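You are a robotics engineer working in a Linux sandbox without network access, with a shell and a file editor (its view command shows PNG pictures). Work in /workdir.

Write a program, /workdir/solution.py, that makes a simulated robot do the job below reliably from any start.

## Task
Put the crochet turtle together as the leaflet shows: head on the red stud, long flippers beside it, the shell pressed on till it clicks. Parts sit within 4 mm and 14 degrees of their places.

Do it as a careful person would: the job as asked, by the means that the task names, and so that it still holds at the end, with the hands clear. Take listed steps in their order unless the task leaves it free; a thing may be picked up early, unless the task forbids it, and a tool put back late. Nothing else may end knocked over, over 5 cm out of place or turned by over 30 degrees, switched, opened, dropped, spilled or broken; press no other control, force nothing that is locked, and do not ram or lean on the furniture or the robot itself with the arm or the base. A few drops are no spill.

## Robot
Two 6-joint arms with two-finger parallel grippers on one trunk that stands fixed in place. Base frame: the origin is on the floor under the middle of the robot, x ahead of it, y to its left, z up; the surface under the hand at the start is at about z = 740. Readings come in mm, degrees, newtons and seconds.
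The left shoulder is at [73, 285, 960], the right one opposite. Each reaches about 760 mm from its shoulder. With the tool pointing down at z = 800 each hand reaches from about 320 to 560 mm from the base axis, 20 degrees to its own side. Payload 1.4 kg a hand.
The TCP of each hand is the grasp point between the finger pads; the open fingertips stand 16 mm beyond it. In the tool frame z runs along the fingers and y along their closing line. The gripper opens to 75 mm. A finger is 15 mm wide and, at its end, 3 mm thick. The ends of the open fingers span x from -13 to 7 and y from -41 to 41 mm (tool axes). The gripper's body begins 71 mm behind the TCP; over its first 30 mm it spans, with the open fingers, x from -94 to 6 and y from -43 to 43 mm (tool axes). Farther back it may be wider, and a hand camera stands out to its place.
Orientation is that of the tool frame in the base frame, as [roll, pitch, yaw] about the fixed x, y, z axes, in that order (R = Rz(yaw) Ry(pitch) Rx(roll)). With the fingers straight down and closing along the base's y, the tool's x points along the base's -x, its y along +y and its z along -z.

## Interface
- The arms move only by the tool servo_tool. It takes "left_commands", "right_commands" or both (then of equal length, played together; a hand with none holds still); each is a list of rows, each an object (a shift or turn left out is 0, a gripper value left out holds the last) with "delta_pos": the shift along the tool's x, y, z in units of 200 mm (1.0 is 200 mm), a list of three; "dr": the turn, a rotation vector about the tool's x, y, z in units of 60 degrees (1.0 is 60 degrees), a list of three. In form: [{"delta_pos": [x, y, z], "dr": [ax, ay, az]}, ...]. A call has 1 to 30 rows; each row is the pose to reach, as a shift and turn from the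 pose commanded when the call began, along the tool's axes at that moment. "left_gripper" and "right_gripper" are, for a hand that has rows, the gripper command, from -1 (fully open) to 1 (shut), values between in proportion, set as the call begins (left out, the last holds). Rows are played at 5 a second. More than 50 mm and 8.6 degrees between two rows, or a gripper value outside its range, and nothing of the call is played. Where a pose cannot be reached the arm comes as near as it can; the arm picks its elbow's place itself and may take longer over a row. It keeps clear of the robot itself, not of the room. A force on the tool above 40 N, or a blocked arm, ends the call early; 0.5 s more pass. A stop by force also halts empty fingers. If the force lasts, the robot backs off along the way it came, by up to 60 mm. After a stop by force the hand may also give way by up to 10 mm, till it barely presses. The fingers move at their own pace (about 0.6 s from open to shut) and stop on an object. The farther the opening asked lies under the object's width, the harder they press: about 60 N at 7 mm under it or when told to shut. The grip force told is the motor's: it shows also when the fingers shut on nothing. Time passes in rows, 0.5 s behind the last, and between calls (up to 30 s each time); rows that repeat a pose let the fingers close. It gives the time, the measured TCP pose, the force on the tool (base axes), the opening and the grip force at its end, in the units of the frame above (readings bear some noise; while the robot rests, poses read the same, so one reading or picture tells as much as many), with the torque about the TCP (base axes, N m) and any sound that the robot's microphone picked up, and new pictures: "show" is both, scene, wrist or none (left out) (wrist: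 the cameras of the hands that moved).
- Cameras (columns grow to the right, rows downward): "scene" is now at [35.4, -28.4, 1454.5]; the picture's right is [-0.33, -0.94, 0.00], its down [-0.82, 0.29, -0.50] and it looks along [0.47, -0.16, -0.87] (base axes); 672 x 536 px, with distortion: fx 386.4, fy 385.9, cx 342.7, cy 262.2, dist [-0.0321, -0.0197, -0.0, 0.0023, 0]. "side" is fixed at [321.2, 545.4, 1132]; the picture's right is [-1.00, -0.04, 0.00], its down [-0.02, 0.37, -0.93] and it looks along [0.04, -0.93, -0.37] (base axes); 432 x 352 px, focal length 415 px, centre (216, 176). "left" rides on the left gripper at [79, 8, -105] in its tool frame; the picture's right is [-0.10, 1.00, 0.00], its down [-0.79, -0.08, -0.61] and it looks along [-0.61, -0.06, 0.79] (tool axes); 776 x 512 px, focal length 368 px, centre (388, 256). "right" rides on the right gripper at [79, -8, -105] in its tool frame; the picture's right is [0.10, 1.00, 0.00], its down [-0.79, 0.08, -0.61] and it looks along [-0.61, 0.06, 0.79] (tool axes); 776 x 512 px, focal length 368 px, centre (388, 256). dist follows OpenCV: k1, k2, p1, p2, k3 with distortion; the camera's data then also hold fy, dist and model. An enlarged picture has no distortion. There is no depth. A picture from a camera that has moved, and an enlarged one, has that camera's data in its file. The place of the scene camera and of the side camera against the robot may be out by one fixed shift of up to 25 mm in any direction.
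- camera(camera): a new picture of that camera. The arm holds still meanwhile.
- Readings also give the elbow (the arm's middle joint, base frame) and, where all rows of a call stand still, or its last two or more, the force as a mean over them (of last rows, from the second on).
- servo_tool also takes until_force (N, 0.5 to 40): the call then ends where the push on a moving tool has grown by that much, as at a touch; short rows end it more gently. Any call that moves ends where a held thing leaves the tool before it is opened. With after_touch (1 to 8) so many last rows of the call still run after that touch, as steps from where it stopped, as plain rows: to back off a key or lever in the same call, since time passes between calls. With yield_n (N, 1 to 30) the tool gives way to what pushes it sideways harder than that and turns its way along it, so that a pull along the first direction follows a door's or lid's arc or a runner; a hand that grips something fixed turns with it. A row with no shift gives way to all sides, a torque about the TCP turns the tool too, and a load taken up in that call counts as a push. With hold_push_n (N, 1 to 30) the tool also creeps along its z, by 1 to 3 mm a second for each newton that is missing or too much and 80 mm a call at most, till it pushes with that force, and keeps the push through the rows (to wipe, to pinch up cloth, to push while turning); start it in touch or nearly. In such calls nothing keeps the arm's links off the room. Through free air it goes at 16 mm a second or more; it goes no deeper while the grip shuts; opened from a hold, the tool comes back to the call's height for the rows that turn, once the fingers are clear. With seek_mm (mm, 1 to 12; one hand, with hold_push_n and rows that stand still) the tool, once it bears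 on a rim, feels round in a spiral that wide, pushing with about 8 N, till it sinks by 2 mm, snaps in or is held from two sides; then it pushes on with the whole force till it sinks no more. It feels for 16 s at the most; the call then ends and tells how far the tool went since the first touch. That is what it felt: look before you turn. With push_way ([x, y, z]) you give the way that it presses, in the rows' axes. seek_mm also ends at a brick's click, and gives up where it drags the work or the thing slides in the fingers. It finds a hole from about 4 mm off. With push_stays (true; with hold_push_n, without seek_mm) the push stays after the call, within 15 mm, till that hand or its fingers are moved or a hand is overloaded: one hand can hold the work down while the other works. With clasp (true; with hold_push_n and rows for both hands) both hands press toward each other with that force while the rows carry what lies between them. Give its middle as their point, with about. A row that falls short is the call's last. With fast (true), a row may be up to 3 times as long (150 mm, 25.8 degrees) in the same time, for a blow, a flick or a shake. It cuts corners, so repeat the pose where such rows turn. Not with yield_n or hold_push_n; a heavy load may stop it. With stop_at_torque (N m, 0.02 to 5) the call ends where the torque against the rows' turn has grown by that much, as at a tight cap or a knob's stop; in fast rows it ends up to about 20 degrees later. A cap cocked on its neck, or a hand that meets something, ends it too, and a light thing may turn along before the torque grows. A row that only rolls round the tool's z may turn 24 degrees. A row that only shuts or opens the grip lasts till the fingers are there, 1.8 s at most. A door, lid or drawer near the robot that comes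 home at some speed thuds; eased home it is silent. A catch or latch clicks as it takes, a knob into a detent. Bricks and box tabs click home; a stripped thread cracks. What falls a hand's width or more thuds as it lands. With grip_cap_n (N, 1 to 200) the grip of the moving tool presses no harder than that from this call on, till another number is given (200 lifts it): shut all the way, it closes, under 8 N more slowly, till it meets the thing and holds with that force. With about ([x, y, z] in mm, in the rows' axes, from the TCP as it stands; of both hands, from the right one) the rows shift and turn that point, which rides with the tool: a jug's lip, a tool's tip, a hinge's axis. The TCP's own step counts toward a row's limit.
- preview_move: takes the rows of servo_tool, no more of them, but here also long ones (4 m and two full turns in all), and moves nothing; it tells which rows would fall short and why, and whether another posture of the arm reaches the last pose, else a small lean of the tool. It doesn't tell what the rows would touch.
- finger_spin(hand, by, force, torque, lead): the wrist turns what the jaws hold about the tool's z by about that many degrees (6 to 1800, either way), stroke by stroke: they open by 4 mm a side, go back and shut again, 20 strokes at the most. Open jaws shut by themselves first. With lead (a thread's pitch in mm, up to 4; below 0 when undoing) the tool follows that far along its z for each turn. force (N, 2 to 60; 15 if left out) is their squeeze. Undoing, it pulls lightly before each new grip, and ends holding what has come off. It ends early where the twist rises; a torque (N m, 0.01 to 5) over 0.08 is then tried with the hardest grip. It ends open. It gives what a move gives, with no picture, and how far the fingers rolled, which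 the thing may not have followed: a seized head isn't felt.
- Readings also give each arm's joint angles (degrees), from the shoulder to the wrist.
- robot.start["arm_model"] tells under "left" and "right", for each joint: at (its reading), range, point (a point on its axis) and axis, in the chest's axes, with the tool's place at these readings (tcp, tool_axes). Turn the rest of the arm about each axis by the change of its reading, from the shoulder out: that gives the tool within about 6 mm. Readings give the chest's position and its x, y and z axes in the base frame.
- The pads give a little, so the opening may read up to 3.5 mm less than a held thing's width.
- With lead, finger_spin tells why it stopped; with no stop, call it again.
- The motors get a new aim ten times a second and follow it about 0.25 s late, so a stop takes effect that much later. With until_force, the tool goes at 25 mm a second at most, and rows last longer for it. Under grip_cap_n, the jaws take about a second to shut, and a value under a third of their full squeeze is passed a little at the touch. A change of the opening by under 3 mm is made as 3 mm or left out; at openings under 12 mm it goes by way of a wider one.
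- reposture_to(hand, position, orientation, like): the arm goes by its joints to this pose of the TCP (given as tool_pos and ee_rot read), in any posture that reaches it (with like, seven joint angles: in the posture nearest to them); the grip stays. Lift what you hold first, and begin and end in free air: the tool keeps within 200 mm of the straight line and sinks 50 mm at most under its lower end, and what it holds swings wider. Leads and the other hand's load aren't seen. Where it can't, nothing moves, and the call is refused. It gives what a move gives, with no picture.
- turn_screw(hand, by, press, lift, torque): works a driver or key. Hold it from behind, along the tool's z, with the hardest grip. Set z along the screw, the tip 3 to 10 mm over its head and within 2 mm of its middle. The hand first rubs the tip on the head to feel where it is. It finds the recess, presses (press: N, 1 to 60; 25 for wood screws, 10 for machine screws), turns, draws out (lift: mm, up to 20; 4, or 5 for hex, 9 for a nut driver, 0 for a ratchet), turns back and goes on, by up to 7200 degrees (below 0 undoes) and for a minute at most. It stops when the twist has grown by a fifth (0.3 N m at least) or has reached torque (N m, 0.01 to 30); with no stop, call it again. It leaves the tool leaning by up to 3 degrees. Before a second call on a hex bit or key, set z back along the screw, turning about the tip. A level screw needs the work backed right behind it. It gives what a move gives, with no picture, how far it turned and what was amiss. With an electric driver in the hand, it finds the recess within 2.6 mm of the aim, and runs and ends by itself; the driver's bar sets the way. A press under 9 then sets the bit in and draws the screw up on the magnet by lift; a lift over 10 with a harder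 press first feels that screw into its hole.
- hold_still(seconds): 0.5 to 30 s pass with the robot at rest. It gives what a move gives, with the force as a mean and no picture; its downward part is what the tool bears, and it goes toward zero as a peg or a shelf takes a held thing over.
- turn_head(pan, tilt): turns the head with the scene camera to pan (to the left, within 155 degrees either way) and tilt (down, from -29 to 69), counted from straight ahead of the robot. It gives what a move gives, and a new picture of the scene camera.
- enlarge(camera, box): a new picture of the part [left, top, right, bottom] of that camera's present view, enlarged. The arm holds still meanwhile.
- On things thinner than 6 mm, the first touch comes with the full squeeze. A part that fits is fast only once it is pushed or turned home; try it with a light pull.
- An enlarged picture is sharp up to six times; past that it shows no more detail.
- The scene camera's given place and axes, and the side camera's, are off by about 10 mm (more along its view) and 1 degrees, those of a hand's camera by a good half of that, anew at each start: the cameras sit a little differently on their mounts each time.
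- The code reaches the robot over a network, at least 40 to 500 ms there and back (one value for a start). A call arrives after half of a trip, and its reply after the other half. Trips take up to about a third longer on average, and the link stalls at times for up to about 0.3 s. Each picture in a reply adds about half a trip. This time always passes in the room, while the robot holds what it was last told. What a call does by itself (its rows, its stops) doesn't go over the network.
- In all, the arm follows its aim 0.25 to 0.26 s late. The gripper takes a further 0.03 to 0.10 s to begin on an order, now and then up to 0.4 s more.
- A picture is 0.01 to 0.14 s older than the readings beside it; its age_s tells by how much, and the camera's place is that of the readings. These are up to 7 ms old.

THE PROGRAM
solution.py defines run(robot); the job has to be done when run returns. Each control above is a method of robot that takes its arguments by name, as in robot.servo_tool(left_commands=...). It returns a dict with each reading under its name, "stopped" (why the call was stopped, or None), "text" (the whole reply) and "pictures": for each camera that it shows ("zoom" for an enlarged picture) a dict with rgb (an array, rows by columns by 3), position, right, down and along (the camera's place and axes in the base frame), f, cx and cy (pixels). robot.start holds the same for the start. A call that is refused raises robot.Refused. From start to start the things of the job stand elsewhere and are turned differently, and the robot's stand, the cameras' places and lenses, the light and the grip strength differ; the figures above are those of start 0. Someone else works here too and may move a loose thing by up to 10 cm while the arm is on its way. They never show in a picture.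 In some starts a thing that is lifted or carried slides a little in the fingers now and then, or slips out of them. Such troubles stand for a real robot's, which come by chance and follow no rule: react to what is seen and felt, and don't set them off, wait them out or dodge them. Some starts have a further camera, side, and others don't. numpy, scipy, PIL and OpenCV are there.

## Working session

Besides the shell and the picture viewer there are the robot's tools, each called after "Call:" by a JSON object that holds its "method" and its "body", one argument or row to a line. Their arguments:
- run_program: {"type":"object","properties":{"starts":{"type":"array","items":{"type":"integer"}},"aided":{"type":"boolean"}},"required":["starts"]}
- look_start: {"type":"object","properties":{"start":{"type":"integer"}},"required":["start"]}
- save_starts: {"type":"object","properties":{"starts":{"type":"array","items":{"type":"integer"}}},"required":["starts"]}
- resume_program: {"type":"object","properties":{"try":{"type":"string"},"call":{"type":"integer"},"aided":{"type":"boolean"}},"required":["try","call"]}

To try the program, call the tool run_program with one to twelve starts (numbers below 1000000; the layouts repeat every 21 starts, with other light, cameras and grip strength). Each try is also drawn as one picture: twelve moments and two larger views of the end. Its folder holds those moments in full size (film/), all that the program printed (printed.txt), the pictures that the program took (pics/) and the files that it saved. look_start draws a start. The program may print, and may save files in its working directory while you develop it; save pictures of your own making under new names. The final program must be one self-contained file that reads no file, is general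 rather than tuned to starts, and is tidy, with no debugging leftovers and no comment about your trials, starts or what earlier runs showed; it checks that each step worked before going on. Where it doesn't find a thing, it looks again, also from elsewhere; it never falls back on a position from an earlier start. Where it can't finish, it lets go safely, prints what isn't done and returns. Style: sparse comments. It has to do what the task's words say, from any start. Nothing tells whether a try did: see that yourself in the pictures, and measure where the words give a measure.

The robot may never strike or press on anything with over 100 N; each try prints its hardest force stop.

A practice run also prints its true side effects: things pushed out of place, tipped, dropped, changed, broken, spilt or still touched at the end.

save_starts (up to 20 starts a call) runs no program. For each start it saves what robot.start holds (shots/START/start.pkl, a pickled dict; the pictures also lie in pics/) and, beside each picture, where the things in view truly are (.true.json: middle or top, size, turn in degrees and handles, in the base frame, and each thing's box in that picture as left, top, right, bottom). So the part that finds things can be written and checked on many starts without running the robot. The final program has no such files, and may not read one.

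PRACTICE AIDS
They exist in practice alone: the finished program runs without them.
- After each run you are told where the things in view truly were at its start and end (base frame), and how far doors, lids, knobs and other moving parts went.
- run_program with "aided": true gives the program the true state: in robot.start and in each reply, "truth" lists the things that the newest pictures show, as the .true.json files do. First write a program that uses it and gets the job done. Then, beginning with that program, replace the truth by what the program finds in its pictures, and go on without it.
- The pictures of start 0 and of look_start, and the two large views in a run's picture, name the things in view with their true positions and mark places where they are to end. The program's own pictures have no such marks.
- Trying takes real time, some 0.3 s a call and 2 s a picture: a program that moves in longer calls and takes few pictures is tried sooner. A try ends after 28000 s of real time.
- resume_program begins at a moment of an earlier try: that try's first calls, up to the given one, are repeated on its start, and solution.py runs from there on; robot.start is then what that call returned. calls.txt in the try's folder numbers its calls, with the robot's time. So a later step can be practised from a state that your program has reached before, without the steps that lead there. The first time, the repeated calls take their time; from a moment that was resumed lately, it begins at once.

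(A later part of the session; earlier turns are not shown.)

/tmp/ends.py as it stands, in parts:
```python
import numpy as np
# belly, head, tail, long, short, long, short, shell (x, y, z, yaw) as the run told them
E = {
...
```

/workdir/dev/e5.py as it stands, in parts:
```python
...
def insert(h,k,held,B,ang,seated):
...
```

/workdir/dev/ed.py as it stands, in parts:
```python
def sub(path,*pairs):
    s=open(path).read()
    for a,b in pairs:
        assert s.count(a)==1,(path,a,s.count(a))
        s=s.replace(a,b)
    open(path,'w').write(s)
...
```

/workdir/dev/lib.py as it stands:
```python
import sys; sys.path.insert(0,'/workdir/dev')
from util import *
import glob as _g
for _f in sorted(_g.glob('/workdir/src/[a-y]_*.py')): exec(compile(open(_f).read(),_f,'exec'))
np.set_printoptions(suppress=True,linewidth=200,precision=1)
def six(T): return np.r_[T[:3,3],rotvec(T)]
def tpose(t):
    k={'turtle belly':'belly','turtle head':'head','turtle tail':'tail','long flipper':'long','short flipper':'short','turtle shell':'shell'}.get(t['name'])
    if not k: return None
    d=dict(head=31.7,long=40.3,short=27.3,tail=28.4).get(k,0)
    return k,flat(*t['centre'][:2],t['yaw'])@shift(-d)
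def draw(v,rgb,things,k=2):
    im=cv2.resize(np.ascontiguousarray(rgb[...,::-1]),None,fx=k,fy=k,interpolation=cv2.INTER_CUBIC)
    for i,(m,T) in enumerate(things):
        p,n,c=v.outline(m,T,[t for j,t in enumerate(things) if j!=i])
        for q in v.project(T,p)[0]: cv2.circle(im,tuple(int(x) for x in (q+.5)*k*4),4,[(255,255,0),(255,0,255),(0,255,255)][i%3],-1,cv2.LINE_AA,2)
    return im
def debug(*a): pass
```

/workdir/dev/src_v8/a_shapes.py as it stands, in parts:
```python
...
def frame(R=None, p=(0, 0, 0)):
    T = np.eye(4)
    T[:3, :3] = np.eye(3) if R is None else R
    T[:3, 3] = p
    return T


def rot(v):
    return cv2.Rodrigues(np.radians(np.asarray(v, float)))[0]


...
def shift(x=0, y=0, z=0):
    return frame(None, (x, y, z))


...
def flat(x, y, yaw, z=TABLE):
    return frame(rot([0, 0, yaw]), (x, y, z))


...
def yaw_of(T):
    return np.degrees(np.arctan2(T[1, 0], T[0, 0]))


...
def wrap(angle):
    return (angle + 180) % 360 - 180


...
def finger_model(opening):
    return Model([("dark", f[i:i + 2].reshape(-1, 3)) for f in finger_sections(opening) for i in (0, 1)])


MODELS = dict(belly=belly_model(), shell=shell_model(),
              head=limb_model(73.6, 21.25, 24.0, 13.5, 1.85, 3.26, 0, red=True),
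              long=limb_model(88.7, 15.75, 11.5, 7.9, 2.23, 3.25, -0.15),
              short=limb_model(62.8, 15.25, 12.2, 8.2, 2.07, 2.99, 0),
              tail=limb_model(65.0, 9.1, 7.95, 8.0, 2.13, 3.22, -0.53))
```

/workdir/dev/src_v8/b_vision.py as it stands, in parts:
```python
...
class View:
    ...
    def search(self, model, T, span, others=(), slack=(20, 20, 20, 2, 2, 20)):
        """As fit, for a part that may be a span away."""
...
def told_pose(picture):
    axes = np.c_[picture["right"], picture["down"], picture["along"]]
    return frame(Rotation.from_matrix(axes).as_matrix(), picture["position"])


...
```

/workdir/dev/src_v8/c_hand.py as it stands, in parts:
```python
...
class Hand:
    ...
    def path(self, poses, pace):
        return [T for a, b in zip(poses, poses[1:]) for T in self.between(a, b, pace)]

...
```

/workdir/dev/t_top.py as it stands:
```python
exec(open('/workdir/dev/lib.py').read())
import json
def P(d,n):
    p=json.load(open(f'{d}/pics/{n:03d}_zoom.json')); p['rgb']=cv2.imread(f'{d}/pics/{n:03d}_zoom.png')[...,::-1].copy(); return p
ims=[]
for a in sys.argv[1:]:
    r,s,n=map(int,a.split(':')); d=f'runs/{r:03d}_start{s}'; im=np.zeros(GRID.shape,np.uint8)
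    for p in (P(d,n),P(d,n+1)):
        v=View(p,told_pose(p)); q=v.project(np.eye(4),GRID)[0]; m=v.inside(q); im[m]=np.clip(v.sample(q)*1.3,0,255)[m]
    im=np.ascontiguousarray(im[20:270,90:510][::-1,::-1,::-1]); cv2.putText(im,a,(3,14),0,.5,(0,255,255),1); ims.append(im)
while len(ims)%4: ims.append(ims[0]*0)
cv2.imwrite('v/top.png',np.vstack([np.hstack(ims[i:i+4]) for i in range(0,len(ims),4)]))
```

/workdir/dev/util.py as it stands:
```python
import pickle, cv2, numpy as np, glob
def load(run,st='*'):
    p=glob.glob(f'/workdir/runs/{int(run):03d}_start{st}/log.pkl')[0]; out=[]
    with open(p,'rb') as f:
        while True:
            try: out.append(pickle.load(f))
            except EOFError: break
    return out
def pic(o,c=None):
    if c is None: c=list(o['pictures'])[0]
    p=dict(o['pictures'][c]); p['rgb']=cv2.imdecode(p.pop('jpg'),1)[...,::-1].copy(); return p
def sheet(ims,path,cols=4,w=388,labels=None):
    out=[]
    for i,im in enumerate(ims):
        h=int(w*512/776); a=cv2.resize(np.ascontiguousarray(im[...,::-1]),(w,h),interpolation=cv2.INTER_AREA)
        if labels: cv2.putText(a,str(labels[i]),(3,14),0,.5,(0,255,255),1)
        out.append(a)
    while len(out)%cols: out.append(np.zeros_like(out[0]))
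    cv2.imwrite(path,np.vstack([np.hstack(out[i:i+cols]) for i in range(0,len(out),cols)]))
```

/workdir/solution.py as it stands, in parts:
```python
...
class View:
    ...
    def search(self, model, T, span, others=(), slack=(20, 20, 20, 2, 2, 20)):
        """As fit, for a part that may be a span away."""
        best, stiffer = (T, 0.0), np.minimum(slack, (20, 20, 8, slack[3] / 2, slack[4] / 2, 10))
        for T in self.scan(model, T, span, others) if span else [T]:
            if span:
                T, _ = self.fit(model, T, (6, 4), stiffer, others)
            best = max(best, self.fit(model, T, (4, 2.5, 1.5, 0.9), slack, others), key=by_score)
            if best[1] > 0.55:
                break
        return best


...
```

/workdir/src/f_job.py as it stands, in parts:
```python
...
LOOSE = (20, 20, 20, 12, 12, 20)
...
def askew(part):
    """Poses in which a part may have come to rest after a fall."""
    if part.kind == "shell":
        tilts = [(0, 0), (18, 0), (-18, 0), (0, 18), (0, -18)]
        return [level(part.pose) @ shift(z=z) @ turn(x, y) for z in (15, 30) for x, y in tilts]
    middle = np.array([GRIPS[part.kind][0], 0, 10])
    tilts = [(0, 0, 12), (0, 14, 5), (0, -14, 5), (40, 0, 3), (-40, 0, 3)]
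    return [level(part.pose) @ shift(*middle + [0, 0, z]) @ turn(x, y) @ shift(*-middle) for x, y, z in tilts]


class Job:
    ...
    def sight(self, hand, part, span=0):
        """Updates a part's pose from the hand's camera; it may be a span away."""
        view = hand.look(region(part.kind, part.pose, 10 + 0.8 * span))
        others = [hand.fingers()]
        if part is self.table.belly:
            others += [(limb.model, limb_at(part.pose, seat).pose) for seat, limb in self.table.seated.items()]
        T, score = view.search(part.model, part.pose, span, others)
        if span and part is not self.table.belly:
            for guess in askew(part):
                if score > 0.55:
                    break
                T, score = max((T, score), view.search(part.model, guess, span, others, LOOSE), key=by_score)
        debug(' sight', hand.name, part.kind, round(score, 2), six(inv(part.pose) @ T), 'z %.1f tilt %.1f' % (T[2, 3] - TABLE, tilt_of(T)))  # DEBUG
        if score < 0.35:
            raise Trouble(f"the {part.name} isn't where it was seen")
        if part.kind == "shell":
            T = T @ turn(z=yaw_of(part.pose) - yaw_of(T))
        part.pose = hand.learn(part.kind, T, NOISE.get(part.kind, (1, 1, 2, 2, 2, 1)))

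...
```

```bash
cd /workdir && export OMP_NUM_THREADS=1 OPENBLAS_NUM_THREADS=1 && cat > dev/t_align.py <<'EOF'
exec(open('/workdir/dev/lib.py').read())
import json,os,time
S={67:(367,-229,-102),68:(447,-50,-94),69:(503,196,-175),70:(533,-202,-88),71:(550,-88,-84),72:(501,-103,-123),73:(409,-110,-155),74:(331,-147,8),75:(412,-49,-71),76:(489,31,173),77:(460,-100,88),78:(460,-18,2),
79:(331,-47,87),80:(535,-23,-88),81:(324,-238,-10),82:(579,-101,3),83:(472,-140,25),84:(493,-253,90),85:(456,-68,-135),86:(444,17,-84),87:(421,-79,-28)}
def P(f):
    p=json.load(open(f)); p['rgb']=cv2.imread(f[:-4]+'png')[...,::-1].copy(); return p
M=MODELS['belly']; rng=np.random.default_rng(1); tot=Counter()
def new(v,G,others,first):
    T,s=first
    for z in (20,-20):
        if s>0.55: break
        T,s=max((T,s),v.search(M,shift(z=z)@G,55,others,LOOSE),key=by_score)
    return T,s
for d in sys.argv[1:]:
    s=int(d.split('start')[1]); B=flat(*S[s])
    fs=[f for f in sorted(glob.glob(d+'/pics/*_zoom.json')) if 900<json.load(open(f))['position'][2]<1050 and int(os.path.basename(f)[:3])<(23 if s!=82 else 50) and (s!=82 or int(os.path.basename(f)[:3])>40)]
    for f in fs:
        p=P(f); C=told_pose(p); v=View(p,C)
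        side=1 if C[1,3]>B[1,3]+(0-B[1,3])*0.3 else -1
        R0=np.array([[-.10*side,1,0],[-.79,-.08*side,-.61],[-.61,-.06*side,.79]]).T
        mount=frame(Rotation.from_matrix(R0).as_matrix(),(79,8*side,-105)); tool=C@inv(mount); others=[(finger_model(75),tool)]
        a=v.search(M,B,55,others); ref=new(v,B,others,a)
        ref=max(ref,v.search(M,ref[0],0,others,LOOSE),key=by_score)
        line=f'{s} {os.path.basename(f)[:3]} old {a[1]:.2f} new {ref[1]:.2f} {six(inv(B)@ref[0])} |'
        for k in range(4):
            e=rng.normal(size=3); e*=5/norm(e); W=tool@shift(z=-160); E=W@frame(rot(e))@inv(W)
            G=shift(*rng.normal(size=2)*12)@E@ref[0]
            a=v.search(M,G,55,others); b=new(v,G,others,a)
            for n,(T,sc) in(('old',a),('new',b)):
                ok=norm((T-ref[0])[:3,3])<5 and abs(wrap(yaw_of(T)-yaw_of(ref[0])))<3
                tot[n,'miss' if sc<.35 else 'ok' if ok else 'wrong']+=1
            line+=f' {a[1]:.2f}>{b[1]:.2f}'
        print(line,flush=True)
print(sorted(tot.items()))
EOF
(python dev/t_align.py runs/026_* > /tmp/b1.txt 2>&1 &) ; python dev/t_align.py runs/027_* > /tmp/b2.txt 2>&1; while pgrep -f t_align >/dev/null; do sleep 3; done; cat /tmp/b1.txt /tmp/b2.txt
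```

```text
67 015 old 0.74 new 0.74 [ 2.7  9.8 -1.5  0.2 -1.  -3.6] | 0.74>0.74 0.75>0.75 0.73>0.73 0.73>0.73
68 011 old 0.78 new 0.78 [-4.2  0.6 -8.  -1.7 -0.8  0.8] | 0.77>0.77 0.79>0.79 0.78>0.78 0.78>0.78
68 020 old 0.82 new 0.82 [ 3.6 -7.   5.4 -0.1 -0.6  2.2] | 0.80>0.80 0.82>0.82 0.83>0.83 0.83>0.83
69 011 old 0.78 new 0.78 [-5.3  3.3 -3.  -0.6  0.8  0.9] | 0.79>0.79 0.77>0.77 0.78>0.78 0.78>0.78
69 021 old 0.00 new 0.00 [-0. -0.  0.  0.  0.  0.] | 0.00>0.00 0.00>0.00 0.00>0.00 0.00>0.00
70 011 old 0.76 new 0.77 [ 6.4 -0.3  1.3 -0.7 -1.  -0.1] | 0.76>0.76 0.76>0.76 0.77>0.77 0.76>0.76
70 020 old 0.00 new 0.00 [-0. -0.  0.  0.  0. -0.] | 0.00>0.00 0.00>0.00 0.00>0.00 0.00>0.00
71 011 old 0.73 new 0.73 [ 4.3  1.  -8.2 -3.6 -1.3 -3.1] | 0.75>0.75 0.74>0.74 0.73>0.73 0.73>0.73
71 020 old 0.00 new 0.00 [-0.  0.  0.  0.  0.  0.] | 0.00>0.00 0.00>0.00 0.00>0.00 0.00>0.00
71 022 old 0.00 new 0.00 [-0.  0.  0.  0.  0.  0.] | 0.00>0.00 0.00>0.00 0.00>0.00 0.00>0.00
72 011 old 0.63 new 0.64 [-11.8  -2.4  -2.3  -1.2   3.1   3.4] | 0.64>0.64 0.63>0.63 0.63>0.63 0.62>0.62
72 020 old 0.70 new 0.71 [-25.4  -4.6  -7.2  -4.8   2.2   0.6] | 0.70>0.70 0.23>0.71 0.71>0.71 0.70>0.70
73 011 old 0.75 new 0.75 [-0.7 -8.4  2.2 -1.8 -1.5  1.3] | 0.75>0.75 0.75>0.75 0.75>0.75 0.70>0.70
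73 020 old 0.71 new 0.71 [-11.9 -13.   -2.6  -3.1  -1.4   1.5] | 0.70>0.70 0.70>0.70 0.71>0.71 0.70>0.70
74 010 old 0.76 new 0.77 [-11.5   6.    6.    2.3   3.4  -0.8] | 0.74>0.74 0.76>0.76 0.76>0.76 0.76>0.76
74 019 old 0.76 new 0.76 [-5.3 15.9  1.7  0.6  2.3  5.9] | 0.75>0.75 0.77>0.77 0.76>0.76 0.77>0.77
75 011 old 0.74 new 0.74 [ -5.7   7.4 -15.1   0.7  -1.8   1.3] | 0.74>0.74 0.73>0.73 0.74>0.74 0.74>0.74
75 020 old 0.67 new 0.67 [-14.9   1.7   1.4  -1.4   3.3  -3.9] | 0.67>0.67 0.67>0.67 0.68>0.68 0.67>0.67
76 011 old 0.75 new 0.75 [19.1 -5.2 15.2 -0.2 -1.5  2.2] | 0.75>0.75 0.76>0.76 0.76>0.76 0.75>0.75
76 020 old 0.75 new 0.75 [ 6.  -3.2 -2.6 -0.8 -0.9  2.5] | 0.76>0.76 0.76>0.76 0.75>0.75 0.76>0.76
77 011 old 0.71 new 0.71 [ 4.6  2.1 -5.4 -0.8 -0.6 -3.3] | 0.72>0.72 0.71>0.71 0.71>0.71 0.71>0.71
77 020 old 0.80 new 0.80 [ 2.3  7.8 -0.9  2.5  1.7  2.6] | 0.80>0.80 0.80>0.80 0.81>0.81 0.80>0.80
78 011 old 0.73 new 0.73 [-6.5 -5.1  5.8 -0.2  3.6  3.2] | 0.74>0.74 0.73>0.73 0.73>0.73 0.74>0.74
78 020 old 0.76 new 0.76 [-2.3  7.8 -0.8  1.4  0.6  2.8] | 0.76>0.76 0.75>0.75 0.76>0.76 0.76>0.76
[(('new', 'miss'), 16), (('new', 'ok'), 80), (('old', 'miss'), 17), (('old', 'ok'), 79)]
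79 011 old 0.76 new 0.76 [ 0.2 -0.1 -8.4  1.8  1.   0.7] | 0.76>0.76 0.76>0.76 0.75>0.75 0.76>0.76
79 020 old 0.79 new 0.80 [-0.1  9.6  3.9  3.2  0.7 -1.9] | 0.80>0.80 0.80>0.80 0.79>0.79 0.79>0.79
80 011 old 0.76 new 0.76 [-10.9  -7.1  16.7   1.3   0.3   4.2] | 0.75>0.75 0.74>0.74 0.75>0.75 0.75>0.75
80 020 old 0.73 new 0.73 [ 7.1 -5.3  0.9 -0.2 -0.8 -2. ] | 0.73>0.73 0.72>0.72 0.73>0.73 0.74>0.74
81 010 old 0.73 new 0.75 [ 0.4 -7.8  3.1 -2.6 -1.8  1.3] | 0.74>0.74 0.74>0.74 0.74>0.74 0.74>0.74
81 019 old 0.71 new 0.71 [ 8.1 18.6 -6.6  2.9  1.3  3.9] | 0.71>0.71 0.70>0.70 0.71>0.71 0.70>0.70
82 048 old 0.72 new 0.72 [-0.2  7.   4.9 -0.6 -1.   1.7] | 0.70>0.70 0.72>0.72 0.71>0.71 0.71>0.71
83 011 old 0.75 new 0.75 [-1.8  1.8  0.4 -0.8  1.4 -1. ] | 0.74>0.74 0.74>0.74 0.76>0.76 0.76>0.76
83 020 old 0.20 new 0.73 [-10.5 -10.2  22.2  -4.5   0.6   1.6] | 0.73>0.73 0.70>0.70 0.71>0.71 0.72>0.72
84 011 old 0.74 new 0.75 [ 6.   0.5 -2.9  1.8 -1.5  0.5] | 0.74>0.74 0.75>0.75 0.75>0.75 0.74>0.74
85 011 old 0.71 new 0.72 [-12.7  -1.6   1.3   2.5   2.3   1.5] | 0.71>0.71 0.71>0.71 0.72>0.72 0.73>0.73
85 020 old 0.77 new 0.78 [ 1.9 -9.8 -0.4 -0.4 -3.2  1.8] | 0.76>0.76 0.78>0.78 0.77>0.77 0.76>0.76
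86 011 old 0.76 new 0.77 [13.4  0.1  1.8 -0.2 -3.4  1.2] | 0.76>0.76 0.76>0.76 0.77>0.77 0.76>0.76
86 020 old 0.78 new 0.79 [-15.1   1.3   1.1   1.5   3.   -1.1] | 0.78>0.78 0.78>0.78 0.78>0.78 0.78>0.78
87 011 old 0.73 new 0.74 [-1.7 -2.8 -2.6  0.2  1.  -3.3] | 0.73>0.73 0.72>0.72 0.73>0.73 0.73>0.73
87 020 old 0.84 new 0.84 [-6.9 -7.   5.5 -0.7  1.8 -6. ] | 0.84>0.84 0.83>0.83 0.84>0.84 0.83>0.83
[(('new', 'ok'), 64), (('old', 'ok'), 64)]
```

```bash
cd /workdir && export OMP_NUM_THREADS=1 OPENBLAS_NUM_THREADS=1 && cp solution.py dev/final_b.py && python - <<'EOF'
import sys; sys.path.insert(0,'dev')
from ed import sub
sub('src/f_job.py',('''    """Poses in which a part may have come to rest after a fall."""
''','''    """Poses in which a part may be seen after a fall, or from an arm that is far off its readings."""
    if part.kind == "belly":
        return [shift(z=z) @ part.pose for z in (20, -20)]
'''),("""        if span and part is not self.table.belly:
""","""        if span:
"""))
EOF
python dev/t_82.py | cut -c1-120; ./build.sh final && python /tmp/unused.py; awk 'length>120 {print FNR": "length}' solution.py; diff dev/final_b.py solution.py
```

```text
(7, 8) centre [608. -76.] cover 0.99 red 0.08 0 n red 27 (array([610.6, -77.9, 740. ]), 3)
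(10, 11) centre [618. -80.] cover 0.99 red 0.04 0 n red 18 (array([619.1, -80. , 740.1]), 2)
(13, 14) centre [596. -74.] cover 0.99 red 0.08 0 n red 31 (array([599.5, -76.5, 740.1]), 3)
(24, 25) centre [608. -76.] cover 0.99 red 0.04 0 n red 26 (array([610.6, -77.6, 740. ]), 2)
(41, 42) centre [616. -80.] cover 0.99 red 0.04 0 n red 17 (array([619.7, -80.7, 740. ]), 3)
(44, 45) centre [598. -74.] cover 0.99 red 0.25 0 n red 31 (array([599.9, -77.7, 740.1]), 2)
(52, 53) centre [618. -80.] cover 0.99 red 0.04 0 n red 17 (array([619.1, -79.9, 740. ]), 2)
(54, 55) centre [616. -80.] cover 0.99 red 0.04 0 n red 17 (array([618.7, -80. , 740.1]), 2)
(61, 62) centre [618. -80.] cover 0.99 red 0.04 0 n red 17 (array([618.8, -79.9, 740. ]), 2)
(64, 65) centre [596. -74.] cover 0.99 red 0.08 0 n red 31 (array([599.4, -77. , 740. ]), 4)
(71, 72) centre [596. -74.] cover 0.99 red 0.08 0 n red 31 (array([599.4, -77.1, 740. ]), 5)
(73, 74) centre [598. -74.] cover 0.99 red 0.17 0 n red 30 (array([599.5, -76.1, 740. ]), 2)
(80, 81) centre [598. -74.] cover 0.99 red 0.25 0 n red 31 (array([599.5, -76.3, 740.1]), 2)
(82, 83) centre [596. -74.] cover 0.99 red 0.08 0 n red 31 (array([599.4, -77.1, 740. ]), 5)
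1464 solution.py
739,743c739,744
<             poses = [flat(*centre, yaw) for yaw in range(0, 360, 4)]
<             stud = lathe([(2, 0), (4, 0), (7, 0)], STUD_RING, n=8)
<             red = share(self.masks["red"], np.array([apply(T, stud) for T in poses]))
<             if red.max() > 0.1:
<                 return Part("belly", self.match("belly", poses[red.argmax()])[0])
---
>             poses = np.array([flat(*centre, yaw) for yaw in range(0, 360, 4)])
>             spoke = [(STUD_RING + x, y, 0) for x in range(-14, 21, 2) for y in range(-6, 7, 2)]
>             red = share(self.masks["red"], apply(poses, spoke))
>             if red.max() > 0.04:
>                 fits = [self.match("belly", poses[red.argmax()] @ turn(z=yaw)) for yaw in (0, -8, 8)]
>                 return Part("belly", max(fits, key=by_score)[0])
750c751
<         centre = self.disc_of(self.masks["teal"] & (GRID[..., 1] < 400), 62, 0.55)
---
>         centre = self.disc_of(self.masks["teal"] & (GRID[..., 1] < 400), 62, 0.45)
1011c1012,1014
<     """Poses in which a part may have come to rest after a fall."""
---
>     """Poses in which a part may be seen after a fall, or from an arm that is far off its readings."""
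>     if part.kind == "belly":
>         return [shift(z=z) @ part.pose for z in (20, -20)]
1072c1075
<             raise Trouble("the belly has been moved")
---
>             raise Trouble("the belly isn't where it was seen")
1087c1090
<         if span and part is not self.table.belly:
---
>         if span:
```

Call:
{"method": "run_program", "body": {
  "starts": [103,104,88,89,90,91,92,93,94,95,96,97]
}}

```text
start 103: the program ran to its end; ended at 714 s after 440 calls; force stops 0; side effects: none; picture: runs/028_start103/film.png
truly, at the start (base frame, mm): turtle belly middle [579.0, -101.0, 757.0], turned 3.0 degrees; turtle head middle [425.0, -410.0, 758.0], turned 61.0 degrees; turtle tail middle [372.0, 115.0, 748.0], turned 118.0 degrees; long flipper middle [422.0, -72.0, 749.0], turned -130.0 degrees; short flipper middle [554.0, 38.0, 750.0], turned 97.0 degrees; long flipper middle [565.0, -279.0, 749.0], turned 175.0 degrees; short flipper middle [454.0, -187.0, 750.0], turned 142.0 degrees; turtle shell middle [579.0, -399.0, 770.0], turned 149.0 degrees; skein middle [465.0, 415.0, 753.0], turned -60.0 degrees; skein middle [545.0, 415.0, 753.0], turned -20.0 degrees
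truly, at the end (base frame, mm): turtle belly middle [379.0, -47.0, 757.0], turned -81.0 degrees; turtle head middle [390.0, -118.0, 759.0], turned -80.0 degrees; turtle tail middle [369.0, 21.0, 748.0], turned 98.0 degrees; long flipper middle [451.0, -83.0, 749.0], turned -26.0 degrees; short flipper middle [322.0, -12.0, 750.0], turned 148.0 degrees; long flipper middle [323.0, -103.0, 749.0], turned -135.0 degrees; short flipper middle [424.0, 3.0, 750.0], turned 49.0 degrees; turtle shell middle [379.0, -47.0, 792.0], turned 128.0 degrees; skein middle [465.0, 415.0, 753.0], turned -60.0 degrees
truly, parts that move: teal kit box right side turns from 90 (shut) to 0 (open) degrees: 0 at the start, 0 to 0 on the way, 0 at the end; teal kit box right front ear turns from 90 (shut) to 0 (open) degrees: -0 at the start, -0 to -0 on the way, -0 at the end; teal kit box right back ear turns from 90 (shut) to 0 (open) degrees: 0 at the start, 0 to 0 on the way, 0 at the end
The turtle is finished.

start 104: the program ran to its end; ended at 715 s after 411 calls; force stops 0; side effects: none; picture: runs/028_start104/film.png
truly, at the start (base frame, mm): turtle belly middle [472.0, -140.0, 757.0], turned 25.0 degrees; turtle head middle [335.0, -232.0, 758.0], turned 95.0 degrees; turtle tail middle [479.0, 128.0, 748.0], turned 159.0 degrees; long flipper middle [326.0, 166.0, 749.0], turned 108.0 degrees; short flipper middle [414.0, 26.0, 750.0], turned 87.0 degrees; long flipper middle [292.0, -357.0, 749.0], turned -69.0 degrees; short flipper middle [320.0, -99.0, 750.0], turned -161.0 degrees; turtle shell middle [480.0, -355.0, 770.0], turned -51.0 degrees; leaflet middle [689.0, -230.0, 873.0], turned -90.0 degrees; skein middle [365.0, 415.0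, 753.0], turned -60.0 degrees; skein middle [445.0, 415.0, 753.0], turned -20.0 degrees
truly, at the end (base frame, mm): turtle belly middle [372.0, -102.0, 757.0], turned 153.0 degrees; turtle head middle [308.0, -68.0, 759.0], turned 153.0 degrees; turtle tail middle [432.0, -134.0, 748.0], turned -28.0 degrees; long flipper middle [360.0, -23.0, 749.0], turned 98.0 degrees; short flipper middle [434.0, -76.0, 750.0], turned 22.0 degrees; long flipper middle [300.0, -137.0, 749.0], turned -154.0 degrees; short flipper middle [386.0, -167.0, 750.0], turned -77.0 degrees; turtle shell middle [372.0, -102.0, 792.0], turned -20.0 degrees; skein middle [365.0, 415.0, 753.0], turned -60.0 degrees; skein middle [445.0, 415.0, 753.0], turned -20.0 degrees; teal kit box right front ear middle [304.0, 510.0, 741.0], turned to -0.0 degrees (shut 90.0, open 0.0); skein middle [525.0, 415.0, 753.0], turned 20.0 degrees
truly, parts that move: teal kit box right front ear turns from 90 (shut) to 0 (open) degrees: -0 at the start, -0 to -0 on the way, -0 at the end; teal kit box right side turns from 90 (shut) to 0 (open) degrees: 0 at the start, 0 to 0 on the way, 0 at the end; teal kit box right back ear turns from 90 (shut) to 0 (open) degrees: 0 at the start, 0 to 0 on the way, 0 at the end; teal kit box right lid wing turns from 90 (shut) to 0 (open) degrees: 0 at the start, 0 to 0 on the way, 0 at the end
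The turtle is finished.

start 88: the program ran to its end; ended at 653 s after 435 calls; force stops 0; side effects: none; picture: runs/028_start88/film.png
truly, at the start (base frame, mm): turtle belly middle [367.0, -229.0, 757.0], turned -102.0 degrees; turtle head middle [332.0, -383.0, 758.0], turned -42.0 degrees; turtle tail middle [540.0, 80.0, 748.0], turned -120.0 degrees; long flipper middle [324.0, 89.0, 749.0], turned 104.0 degrees; short flipper middle [380.0, -23.0, 750.0], turned 143.0 degrees; long flipper middle [422.0, -370.0, 749.0], turned -94.0 degrees; short flipper middle [284.0, -104.0, 750.0], turned 85.0 degrees; turtle shell middle [543.0, -357.0, 770.0], turned -52.0 degrees; leaflet middle [739.0, -230.0, 873.0], turned -90.0 degrees
truly, at the end (base frame, mm): turtle belly middle [397.0, -46.0, 757.0], turned -80.0 degrees; turtle head middle [410.0, -116.0, 759.0], turned -79.0 degrees; turtle tail middle [385.0, 22.0, 748.0], turned 100.0 degrees; long flipper middle [342.0, -103.0, 749.0], turned -133.0 degrees; short flipper middle [441.0, 6.0, 750.0], turned 50.0 degrees; long flipper middle [470.0, -79.0, 749.0], turned -25.0 degrees; short flipper middle [339.0, -12.0, 750.0], turned 151.0 degrees; turtle shell middle [397.0, -46.0, 792.0], turned -92.0 degrees; skein middle [415.0, 415.0, 753.0], turned -60.0 degrees; skein middle [495.0, 415.0, 753.0], turned -20.0 degrees; teal kit box right front ear middle [354.0, 510.0, 741.0], turned to -0.0 degrees (shut 90.0, open 0.0)
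truly, parts that move: teal kit box right front ear turns from 90 (shut) to 0 (open) degrees: -0 at the start, -0 to -0 on the way, -0 at the end; teal kit box right side turns from 90 (shut) to 0 (open) degrees: 0 at the start, 0 to 0 on the way, 0 at the end; teal kit box right back ear turns from 90 (shut) to 0 (open) degrees: 0 at the start, 0 to 0 on the way, 0 at the end; teal kit box right lid wing turns from 90 (shut) to 0 (open) degrees: 0 at the start, 0 to 0 on the way, 0 at the end
The turtle is finished.

start 89: the program ran to its end; ended at 547 s after 391 calls; force stops 0; side effects: none; picture: runs/028_start89/film.png
truly, at the start (base frame, mm): turtle belly middle [447.0, -50.0, 757.0], turned -94.0 degrees; turtle head middle [286.0, -57.0, 758.0], turned 166.0 degrees; turtle tail middle [422.0, 247.0, 748.0], turned -160.0 degrees; long flipper middle [305.0, 255.0, 749.0], turned 84.0 degrees; short flipper middle [401.0, 85.0, 750.0], turned 178.0 degrees; long flipper middle [326.0, -174.0, 749.0], turned 123.0 degrees; short flipper middle [260.0, 110.0, 750.0], turned -98.0 degrees; turtle shell middle [488.0, -240.0, 770.0], turned -108.0 degrees
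truly, at the end (base frame, mm): turtle belly middle [372.0, -23.0, 757.0], turned -80.0 degrees; turtle head middle [384.0, -94.0, 759.0], turned -81.0 degrees; turtle tail middle [362.0, 43.0, 748.0], turned 97.0 degrees; long flipper middle [316.0, -80.0, 749.0], turned -135.0 degrees; short flipper middle [416.0, 27.0, 750.0], turned 48.0 degrees; long flipper middle [443.0, -59.0, 749.0], turned -26.0 degrees; short flipper middle [314.0, 11.0, 750.0], turned 150.0 degrees; turtle shell middle [372.0, -23.0, 792.0], turned -67.0 degrees
truly, parts that move: teal kit box right side turns from 90 (shut) to 0 (open) degrees: 0 at the start, 0 to 0 on the way, 0 at the end; teal kit box right back ear turns from 90 (shut) to 0 (open) degrees: 0 at the start, 0 to 0 on the way, 0 at the end
Trouble: the short flipper isn't where it was seen
The turtle is finished.

start 90: the program ran to its end; ended at 537 s after 393 calls; force stops 0; side effects: none; picture: runs/028_start90/film.png
truly, at the start (base frame, mm): turtle belly middle [503.0, 196.0, 757.0], turned -175.0 degrees; turtle head middle [261.0, -279.0, 758.0], turned 8.0 degrees; turtle tail middle [395.0, 0.0, 748.0], turned -97.0 degrees; long flipper middle [252.0, 140.0, 749.0], turned 33.0 degrees; short flipper middle [464.0, 69.0, 750.0], turned -114.0 degrees; long flipper middle [370.0, -205.0, 749.0], turned -177.0 degrees; short flipper middle [283.0, -12.0, 750.0], turned 113.0 degrees; turtle shell middle [459.0, -354.0, 770.0], turned -78.0 degrees; skein middle [365.0, 515.0, 753.0], turned -60.0 degrees; skein middle [445.0, 515.0, 753.0], turned -20.0 degrees; leaflet middle [689.0, 330.0, 873.0], turned -90.0 degrees; skein middle [525.0, 515.0, 753.0], turned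 20.0 degrees; teal kit box right front ear middle [304.0, 610.0, 741.0], turned to -0.0 degrees (shut 90.0, open 0.0)
truly, at the end (base frame, mm): turtle belly middle [393.0, -53.0, 757.0], turned -88.0 degrees; turtle head middle [394.0, -125.0, 759.0], turned -89.0 degrees; turtle tail middle [391.0, 15.0, 748.0], turned 91.0 degrees; long flipper middle [329.0, -102.0, 749.0], turned -142.0 degrees; short flipper middle [443.0, -9.0, 750.0], turned 42.0 degrees; long flipper middle [458.0, -98.0, 749.0], turned -34.0 degrees; short flipper middle [340.0, -12.0, 750.0], turned 142.0 degrees; turtle shell middle [393.0, -53.0, 792.0], turned -37.0 degrees; skein middle [365.0, 515.0, 753.0], turned -60.0 degrees
truly, parts that move: teal kit box right front ear turns from 90 (shut) to 0 (open) degrees: -0 at the start, -0 to -0 on the way, -0 at the end; teal kit box right back ear turns from 90 (shut) to 0 (open) degrees: 0 at the start, 0 to 0 on the way, 0 at the end; teal kit box right side turns from 90 (shut) to 0 (open) degrees: 0 at the start, 0 to 0 on the way, 0 at the end; teal kit box right lid wing turns from 90 (shut) to 0 (open) degrees: 0 at the start, 0 to 0 on the way, 0 at the end
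Trouble: the belly isn't where it was seen
The turtle is finished.

start 91: the program ran to its end; ended at 768 s after 444 calls; force stops 0; side effects: none; picture: runs/028_start91/film.png
truly, at the start (base frame, mm): turtle belly middle [533.0, -202.0, 757.0], turned -88.0 degrees; turtle head middle [366.0, -393.0, 758.0], turned -66.0 degrees; turtle tail middle [593.0, -86.0, 748.0], turned -165.0 degrees; long flipper middle [550.0, 29.0, 749.0], turned 95.0 degrees; short flipper middle [489.0, -36.0, 750.0], turned 85.0 degrees; long flipper middle [387.0, -241.0, 749.0], turned 65.0 degrees; short flipper middle [366.0, -93.0, 750.0], turned 10.0 degrees; turtle shell middle [596.0, -429.0, 770.0], turned -63.0 degrees; skein middle [465.0, 415.0, 753.0], turned -60.0 degrees
truly, at the end (base frame, mm): turtle belly middle [378.0, 37.0, 757.0], turned 79.0 degrees; turtle head middle [391.0, 107.0, 759.0], turned 78.0 degrees; turtle tail middle [365.0, -30.0, 748.0], turned -101.0 degrees; long flipper middle [450.0, 70.0, 749.0], turned 24.0 degrees; short flipper middle [319.0, 4.0, 750.0], turned -152.0 degrees; long flipper middle [323.0, 95.0, 749.0], turned 133.0 degrees; short flipper middle [420.0, -15.0, 750.0], turned -50.0 degrees; turtle shell middle [378.0, 37.0, 792.0], turned -3.0 degrees; skein middle [465.0, 415.0, 753.0], turned -60.0 degrees
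truly, parts that move: teal kit box right front ear turns from 90 (shut) to 0 (open) degrees: -0 at the start, -0 to -0 on the way, -0 at the end; teal kit box right side turns from 90 (shut) to 0 (open) degrees: 0 at the start, 0 to 0 on the way, 0 at the end; teal kit box right back ear turns from 90 (shut) to 0 (open) degrees: 0 at the start, 0 to 0 on the way, 0 at the end; teal kit box inner wall turns from 90 (shut) to 0 (open) degrees: -0 at the start, -0 to -0 on the way, -0 at the end; teal kit box wall top turns from 90 (shut) to 0 (open) degrees: -0 at the start, -0 to -0 on the way, -0 at the end; teal kit box right lid wing turns from 90 (shut) to 0 (open) degrees: 0 at the start, 0 to 0 on the way, 0 at the end
The turtle is finished.

start 92: the program ran to its end; ended at 591 s after 394 calls; force stops 0; side effects: none; picture: runs/028_start92/film.png
truly, at the start (base frame, mm): turtle belly middle [550.0, -88.0, 757.0], turned -84.0 degrees; turtle head middle [348.0, -232.0, 758.0], turned -149.0 degrees; turtle tail middle [431.0, -120.0, 748.0], turned -113.0 degrees; long flipper middle [291.0, 47.0, 749.0], turned 60.0 degrees; short flipper middle [458.0, 9.0, 750.0], turned -1.0 degrees; long flipper middle [402.0, -393.0, 749.0], turned -137.0 degrees; short flipper middle [386.0, 17.0, 750.0], turned 90.0 degrees; turtle shell middle [535.0, -242.0, 770.0], turned -173.0 degrees
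truly, at the end (base frame, mm): turtle belly middle [369.0, -141.0, 757.0], turned -39.0 degrees; turtle head middle [425.0, -185.0, 759.0], turned -39.0 degrees; turtle tail middle [316.0, -98.0, 748.0], turned 141.0 degrees; long flipper middle [446.0, -120.0, 749.0], turned 14.0 degrees; short flipper middle [303.0, -153.0, 750.0], turned -170.0 degrees; long flipper middle [365.0, -221.0, 749.0], turned -93.0 degrees; short flipper middle [367.0, -74.0, 750.0], turned 90.0 degrees; turtle shell middle [369.0, -141.0, 792.0], turned -43.0 degrees; skein middle [415.0, 515.0, 753.0], turned -60.0 degrees
Trouble: the belly isn't where it was seen
The turtle is finished.

start 93: the program ran to its end; ended at 648 s after 461 calls; force stops 0; side effects: none; picture: runs/028_start93/film.png
truly, at the start (base frame, mm): turtle belly middle [501.0, -103.0, 757.0], turned -123.0 degrees; turtle head middle [322.0, -242.0, 758.0], turned -91.0 degrees; turtle tail middle [403.0, -252.0, 748.0], turned 174.0 degrees; long flipper middle [400.0, 49.0, 749.0], turned 169.0 degrees; short flipper middle [537.0, 45.0, 750.0], turned 88.0 degrees; long flipper middle [356.0, -358.0, 749.0], turned 77.0 degrees; short flipper middle [316.0, -63.0, 750.0], turned 0.0 degrees; turtle shell middle [533.0, -343.0, 770.0], turned -101.0 degrees; leaflet middle [740.0, -176.0, 873.0], turned -91.0 degrees
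truly, at the end (base frame, mm): turtle belly middle [383.0, -16.0, 757.0], turned -81.0 degrees; turtle head middle [394.0, -87.0, 759.0], turned -82.0 degrees; turtle tail middle [372.0, 51.0, 748.0], turned 100.0 degrees; long flipper middle [327.0, -73.0, 749.0], turned -135.0 degrees; short flipper middle [325.0, 18.0, 750.0], turned 150.0 degrees; long flipper middle [453.0, -53.0, 749.0], turned -28.0 degrees; short flipper middle [427.0, 34.0, 750.0], turned 49.0 degrees; turtle shell middle [383.0, -16.0, 792.0], turned -1.0 degrees; skein middle [415.0, 465.0, 753.0], turned -60.0 degrees; skein middle [495.0, 465.0, 753.0], turned -20.0 degrees
truly, parts that move: teal kit box right front ear turns from 90 (shut) to 0 (open) degrees: -0 at the start, -0 to -0 on the way, -0 at the end; teal kit box right side turns from 90 (shut) to 0 (open) degrees: 0 at the start, 0 to 0 on the way, 0 at the end; teal kit box right back ear turns from 90 (shut) to 0 (open) degrees: 0 at the start, 0 to 0 on the way, 0 at the end
Trouble: the right arm was stopped: stopped in row 8 (right hand): the held thing left the tool; the commanded pose is now the measured one
The turtle is finished.

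start 94: the program ran to its end; ended at 538 s after 416 calls; force stops 0; side effects: none; picture: runs/028_start94/film.png
truly, at the start (base frame, mm): turtle belly middle [409.0, -110.0, 757.0], turned -155.0 degrees; turtle head middle [241.0, -439.0, 758.0], turned 97.0 degrees; turtle tail middle [401.0, 152.0, 748.0], turned -35.0 degrees; long flipper middle [264.0, 78.0, 749.0], turned 89.0 degrees; short flipper middle [327.0, 32.0, 750.0], turned 95.0 degrees; long flipper middle [342.0, -261.0, 749.0], turned -159.0 degrees; short flipper middle [269.0, -121.0, 750.0], turned -16.0 degrees; turtle shell middle [488.0, -335.0, 770.0], turned -178.0 degrees; leaflet middle [680.0, -202.0, 873.0], turned -91.0 degrees; skein middle [365.0, 465.0, 753.0], turned -60.0 degrees; leaflet middle [689.0, 280.0, 873.0], turned -90.0 degrees; skein middle [445.0, 465.0, 753.0], turned -20.0 degrees
truly, at the end (base frame, mm): turtle belly middle [381.0, -119.0, 757.0], turned 135.0 degrees; turtle head middle [330.0, -69.0, 759.0], turned 135.0 degrees; turtle tail middle [429.0, -167.0, 748.0], turned -44.0 degrees; long flipper middle [394.0, -40.0, 749.0], turned 81.0 degrees; short flipper middle [448.0, -113.0, 750.0], turned 5.0 degrees; long flipper middle [301.0, -132.0, 749.0], turned -171.0 degrees; short flipper middle [375.0, -187.0, 750.0], turned -94.0 degrees; turtle shell middle [381.0, -119.0, 792.0], turned -147.0 degrees; skein middle [365.0, 465.0, 753.0], turned -60.0 degrees; skein middle [445.0, 465.0, 753.0], turned -20.0 degrees
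truly, parts that move: teal kit box right side turns from 90 (shut) to 0 (open) degrees: 0 at the start, 0 to 0 on the way, 0 at the end; teal kit box right back ear turns from 90 (shut) to 0 (open) degrees: 0 at the start, 0 to 0 on the way, 0 at the end; teal kit box right front ear turns from 90 (shut) to 0 (open) degrees: -0 at the start, -0 to -0 on the way, -0 at the end
The turtle is finished.

start 95: the program ran to its end; ended at 590 s after 398 calls; force stops 0; side effects: none; picture: runs/028_start95/film.png
truly, at the start (base frame, mm): turtle belly middle [331.0, -147.0, 757.0], turned 8.0 degrees; turtle head middle [226.0, -353.0, 758.0], turned -72.0 degrees; turtle tail middle [464.0, 24.0, 748.0], turned -173.0 degrees; long flipper middle [340.0, 15.0, 749.0], turned 67.0 degrees; short flipper middle [377.0, 184.0, 750.0], turned -112.0 degrees; long flipper middle [444.0, -209.0, 749.0], turned -96.0 degrees; short flipper middle [216.0, 9.0, 750.0], turned -132.0 degrees; turtle shell middle [442.0, -358.0, 770.0], turned -54.0 degrees; leaflet middle [639.0, -180.0, 873.0], turned -90.0 degrees
truly, at the end (base frame, mm): turtle belly middle [371.0, -133.0, 757.0], turned -40.0 degrees; turtle head middle [426.0, -180.0, 759.0], turned -40.0 degrees; turtle tail middle [319.0, -89.0, 748.0], turned 139.0 degrees; long flipper middle [449.0, -115.0, 749.0], turned 13.0 degrees; short flipper middle [372.0, -66.0, 750.0], turned 89.0 degrees; long flipper middle [365.0, -213.0, 749.0], turned -94.0 degrees; short flipper middle [305.0, -145.0, 750.0], turned -171.0 degrees; turtle shell middle [371.0, -133.0, 792.0], turned -24.0 degrees; skein middle [315.0, 465.0, 753.0], turned -60.0 degrees; skein middle [395.0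, 465.0, 753.0], turned -20.0 degrees; skein middle [475.0, 465.0, 753.0], turned 20.0 degrees; leaflet middle [639.0, 280.0, 873.0], turned -90.0 degrees
truly, parts that move: teal kit box right side turns from 90 (shut) to 0 (open) degrees: 0 at the start, 0 to 0 on the way, 0 at the end; teal kit box right back ear turns from 90 (shut) to 0 (open) degrees: 0 at the start, 0 to 0 on the way, 0 at the end; teal kit box right front ear turns from 90 (shut) to 0 (open) degrees: -0 at the start, -0 to -0 on the way, -0 at the end; teal kit box right lid wing turns from 90 (shut) to 0 (open) degrees: 0 at the start, 0 to 0 on the way, 0 at the end
The turtle is finished.

start 96: the program ran to its end; ended at 497 s after 395 calls; force stops 0; side effects: none; picture: runs/028_start96/film.png
truly, at the start (base frame, mm): turtle belly middle [412.0, -49.0, 757.0], turned -71.0 degrees; turtle head middle [249.0, -235.0, 758.0], turned 37.0 degrees; turtle tail middle [463.0, 189.0, 748.0], turned -8.0 degrees; long flipper middle [379.0, 231.0, 749.0], turned -83.0 degrees; short flipper middle [492.0, 95.0, 750.0], turned 142.0 degrees; long flipper middle [351.0, -262.0, 749.0], turned -73.0 degrees; short flipper middle [275.0, 66.0, 750.0], turned 172.0 degrees; turtle shell middle [481.0, -290.0, 770.0], turned 106.0 degrees; leaflet middle [689.0, 380.0, 873.0], turned -90.0 degrees; skein middle [365.0, 565.0, 753.0], turned -60.0 degrees; skein middle [445.0, 565.0, 753.0], turned -20.0 degrees
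truly, at the end (base frame, mm): turtle belly middle [381.0, -26.0, 757.0], turned -82.0 degrees; turtle head middle [392.0, -97.0, 759.0], turned -81.0 degrees; turtle tail middle [373.0, 42.0, 748.0], turned 97.0 degrees; long flipper middle [323.0, -80.0, 749.0], turned -138.0 degrees; short flipper middle [426.0, 24.0, 750.0], turned 48.0 degrees; long flipper middle [452.0, -62.0, 749.0], turned -26.0 degrees; short flipper middle [325.0, 10.0, 750.0], turned 147.0 degrees; turtle shell middle [381.0, -26.0, 792.0], turned 146.0 degrees
truly, parts that move: teal kit box right side turns from 90 (shut) to 0 (open) degrees: 0 at the start, 0 to 0 on the way, 0 at the end; teal kit box right front ear turns from 90 (shut) to 0 (open) degrees: -0 at the start, -0 to -0 on the way, -0 at the end; teal kit box right back ear turns from 90 (shut) to 0 (open) degrees: 0 at the start, 0 to 0 on the way, 0 at the end
Trouble: the short flipper isn't where it was seen
The turtle is finished.

start 97: the program ran to its end; ended at 513 s after 352 calls; force stops 0; side effects: none; picture: runs/028_start97/film.png
truly, at the start (base frame, mm): turtle belly middle [489.0, 31.0, 757.0], turned 173.0 degrees; turtle head middle [395.0, -187.0, 758.0], turned 69.0 degrees; turtle tail middle [326.0, -64.0, 748.0], turned -11.0 degrees; long flipper middle [320.0, 186.0, 749.0], turned 0.0 degrees; short flipper middle [429.0, 189.0, 750.0], turned -8.0 degrees; long flipper middle [508.0, -122.0, 749.0], turned -45.0 degrees; short flipper middle [310.0, 99.0, 750.0], turned -108.0 degrees; turtle shell middle [529.0, -248.0, 770.0], turned -2.0 degrees; skein middle [415.0, 565.0, 753.0], turned -60.0 degrees; leaflet middle [732.0, -63.0, 873.0], turned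 -89.0 degrees; skein middle [495.0, 565.0, 753.0], turned -20.0 degrees
truly, at the end (base frame, mm): turtle belly middle [379.0, -20.0, 757.0], turned 104.0 degrees; turtle head middle [362.0, 50.0, 759.0], turned 104.0 degrees; turtle tail middle [396.0, -86.0, 748.0], turned -75.0 degrees; long flipper middle [430.0, 42.0, 749.0], turned 50.0 degrees; short flipper middle [341.0, -74.0, 750.0], turned -126.0 degrees; long flipper middle [306.0, 10.0, 749.0], turned 159.0 degrees; short flipper middle [440.0, -49.0, 750.0], turned -25.0 degrees; turtle shell middle [379.0, -20.0, 792.0], turned 98.0 degrees
The turtle is finished.
```

```bash
cd /workdir && export OMP_NUM_THREADS=1 OPENBLAS_NUM_THREADS=1 && python - <<'EOF'
import re
s=open('/tmp/ends.py').read()
E='''E = {
103: [(379,-47,757,-81),(390,-118,759,-80),(369,21,748,98),(451,-83,749,-26),(322,-12,750,148),(323,-103,749,-135),(424,3,750,49),(379,-47,792,0)],
104: [(372,-102,757,153),(308,-68,759,153),(432,-134,748,-28),(360,-23,749,98),(434,-76,750,22),(300,-137,749,-154),(386,-167,750,-77),(372,-102,792,0)],
88: [(397,-46,757,-80),(410,-116,759,-79),(385,22,748,100),(342,-103,749,-133),(441,6,750,50),(470,-79,749,-25),(339,-12,750,151),(397,-46,792,0)],
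89: [(372,-23,757,-80),(384,-94,759,-81),(362,43,748,97),(316,-80,749,-135),(416,27,750,48),(443,-59,749,-26),(314,11,750,150),(372,-23,792,0)],
90: [(393,-53,757,-88),(394,-125,759,-89),(391,15,748,91),(329,-102,749,-142),(443,-9,750,42),(458,-98,749,-34),(340,-12,750,142),(393,-53,792,0)],
91: [(378,37,757,79),(391,107,759,78),(365,-30,748,-101),(450,70,749,24),(319,4,750,-152),(323,95,749,133),(420,-15,750,-50),(378,37,792,0)],
92: [(369,-141,757,-39),(425,-185,759,-39),(316,-98,748,141),(446,-120,749,14),(303,-153,750,-170),(365,-221,749,-93),(367,-74,750,90),(369,-141,792,0)],
93: [(383,-16,757,-81),(394,-87,759,-82),(372,51,748,100),(327,-73,749,-135),(325,18,750,150),(453,-53,749,-28),(427,34,750,49),(383,-16,792,0)],
94: [(381,-119,757,135),(330,-69,759,135),(429,-167,748,-44),(394,-40,749,81),(448,-113,750,5),(301,-132,749,-171),(375,-187,750,-94),(381,-119,792,0)],
95: [(371,-133,757,-40),(426,-180,759,-40),(319,-89,748,139),(449,-115,749,13),(372,-66,750,89),(365,-213,749,-94),(305,-145,750,-171),(371,-133,792,0)],
96: [(381,-26,757,-82),(392,-97,759,-81),(373,42,748,97),(323,-80,749,-138),(426,24,750,48),(452,-62,749,-26),(325,10,750,147),(381,-26,792,0)],
97: [(379,-20,757,104),(362,50,759,104),(396,-86,748,-75),(430,42,749,50),(341,-74,750,-126),(306,10,749,159),(440,-49,750,-25),(379,-20,792,0)],
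}
'''
exec(E+s[s.index('wrap='):].join(['import numpy as np\n','']))
import json,glob,os
for st in (89,90,92,93,96):
    fs=[int(os.path.basename(f)[:3]) for f in sorted(glob.glob(f'runs/028_start{st}/pics/*_zoom.json')) if json.load(open(f))['position'][2]>1400]
    print(st,fs[0::2])
EOF
(python dev/t_margin.py runs/028_start{89,90,92} > /tmp/b1.txt 2>&1 &) ; python dev/t_margin.py runs/028_start{93,96} > /tmp/b2.txt 2>&1; while pgrep -f t_margin >/dev/null; do sleep 3; done; cat /tmp/b1.txt /tmp/b2.txt
```

```text
103 worst mm 1.2 worst deg 1.0 seats 6 shell 0.0 792
104 worst mm 1.5 worst deg 1.0 seats 6 shell 0.0 792
88 worst mm 2.4 worst deg 1.0 seats 6 shell 0.0 792
89 worst mm 2.3 worst deg 3.0 seats 6 shell 0.0 792
90 worst mm 1.6 worst deg 1.0 seats 6 shell 0.0 792
91 worst mm 1.2 worst deg 1.0 seats 6 shell 0.0 792
92 worst mm 1.2 worst deg 1.0 seats 6 shell 0.0 792
93 worst mm 1.6 worst deg 1.0 seats 6 shell 0.0 792
94 worst mm 1.0 worst deg 1.0 seats 6 shell 0.0 792
95 worst mm 1.4 worst deg 1.0 seats 6 shell 0.0 792
96 worst mm 1.8 worst deg 2.0 seats 6 shell 0.0 792
97 worst mm 1.6 worst deg 1.0 seats 6 shell 0.0 792
89 [7, 14, 16, 23, 25, 32, 59, 86, 120, 174, 217, 254, 274, 321, 343, 384]
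90 [7, 13, 16, 43, 50, 78, 120, 126, 128, 152, 176, 217, 257, 296, 347, 384]
92 [7, 14, 16, 44, 71, 78, 102, 141, 147, 149, 185, 211, 254, 292, 315, 356, 396]
93 [7, 14, 16, 23, 25, 57, 83, 102, 125, 165, 202, 227, 271, 313, 343, 394, 415, 457]
96 [7, 13, 15, 23, 25, 49, 94, 138, 188, 197, 218, 258, 279, 326, 348, 394]
028_start89 guess 1.29 tail 343 fit 0.49 long 016 shell 0.69 | 014: 016: 023: 025: 032:short80 059:head172 086:belly80 120:head185 174:long166 217:long127 254:short138 274:short36 321:short103 343:tail235 384:tail144
028_start90 guess 1.31 tail 152 fit 0.55 long 050 shell 0.68 | 013: 016: 043:tail116 050:belly78 078:belly224 120:head204 126: 128: 152:long88 176:long57 217:long191 257:long127 296:short80 347:short57 384:tail101
028_start92 guess 1.27 tail 007 fit 0.44 long 071 shell 0.68 | 014: 016: 044: 071:tail247 078:belly97,head296 102:belly92 141:head162 147: 149: 185:long229 211:long61 254:long127 292:short93 315:short45 356:short103 396:tail254
028_start93 guess 1.39 short 165 fit 0.39 short 025 shell 0.67 | 014: 016: 023: 025: 057:long79 083:short195 102:belly73 125:belly76 165:head172 202:long323 227:long205 271:long127 313:short114 343:short166 394:short103 415:tail49 457:tail270
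028_start96 guess 1.05 tail 258 fit 0.47 short 023 shell 0.66 | 013: 015: 023: 025: 049:belly38 094:head200 138:long223 188:long127 197: 218:short118 258:short146 279:short38 326:short93 348:tail203 394:tail98
```

```bash
cd /workdir && export OMP_NUM_THREADS=1 OPENBLAS_NUM_THREADS=1 && python dev/t_top.py 28:89:25 28:89:32 28:90:43 28:90:50 28:92:71 28:92:78 28:96:188 28:96:197 28:93:57 28:93:83 28:93:102 28:93:125; python - <<'EOF'
import sys; sys.path.insert(0,'dev')
from util import *
import os
fs=[f for f in sorted(glob.glob('runs/028_start93/pics/*_zoom.png')) if 84<int(os.path.basename(f)[:3])<102]
fs+=[f for f in sorted(glob.glob('runs/028_start96/pics/*_zoom.png')) if 189<int(os.path.basename(f)[:3])<197]
sheet([cv2.imread(f)[...,::-1] for f in fs],'v/s93.png',cols=4,w=400,labels=[f.split('start')[1][:2]+':'+os.path.basename(f)[:3] for f in fs])
EOF
```

```text
(no output)
```

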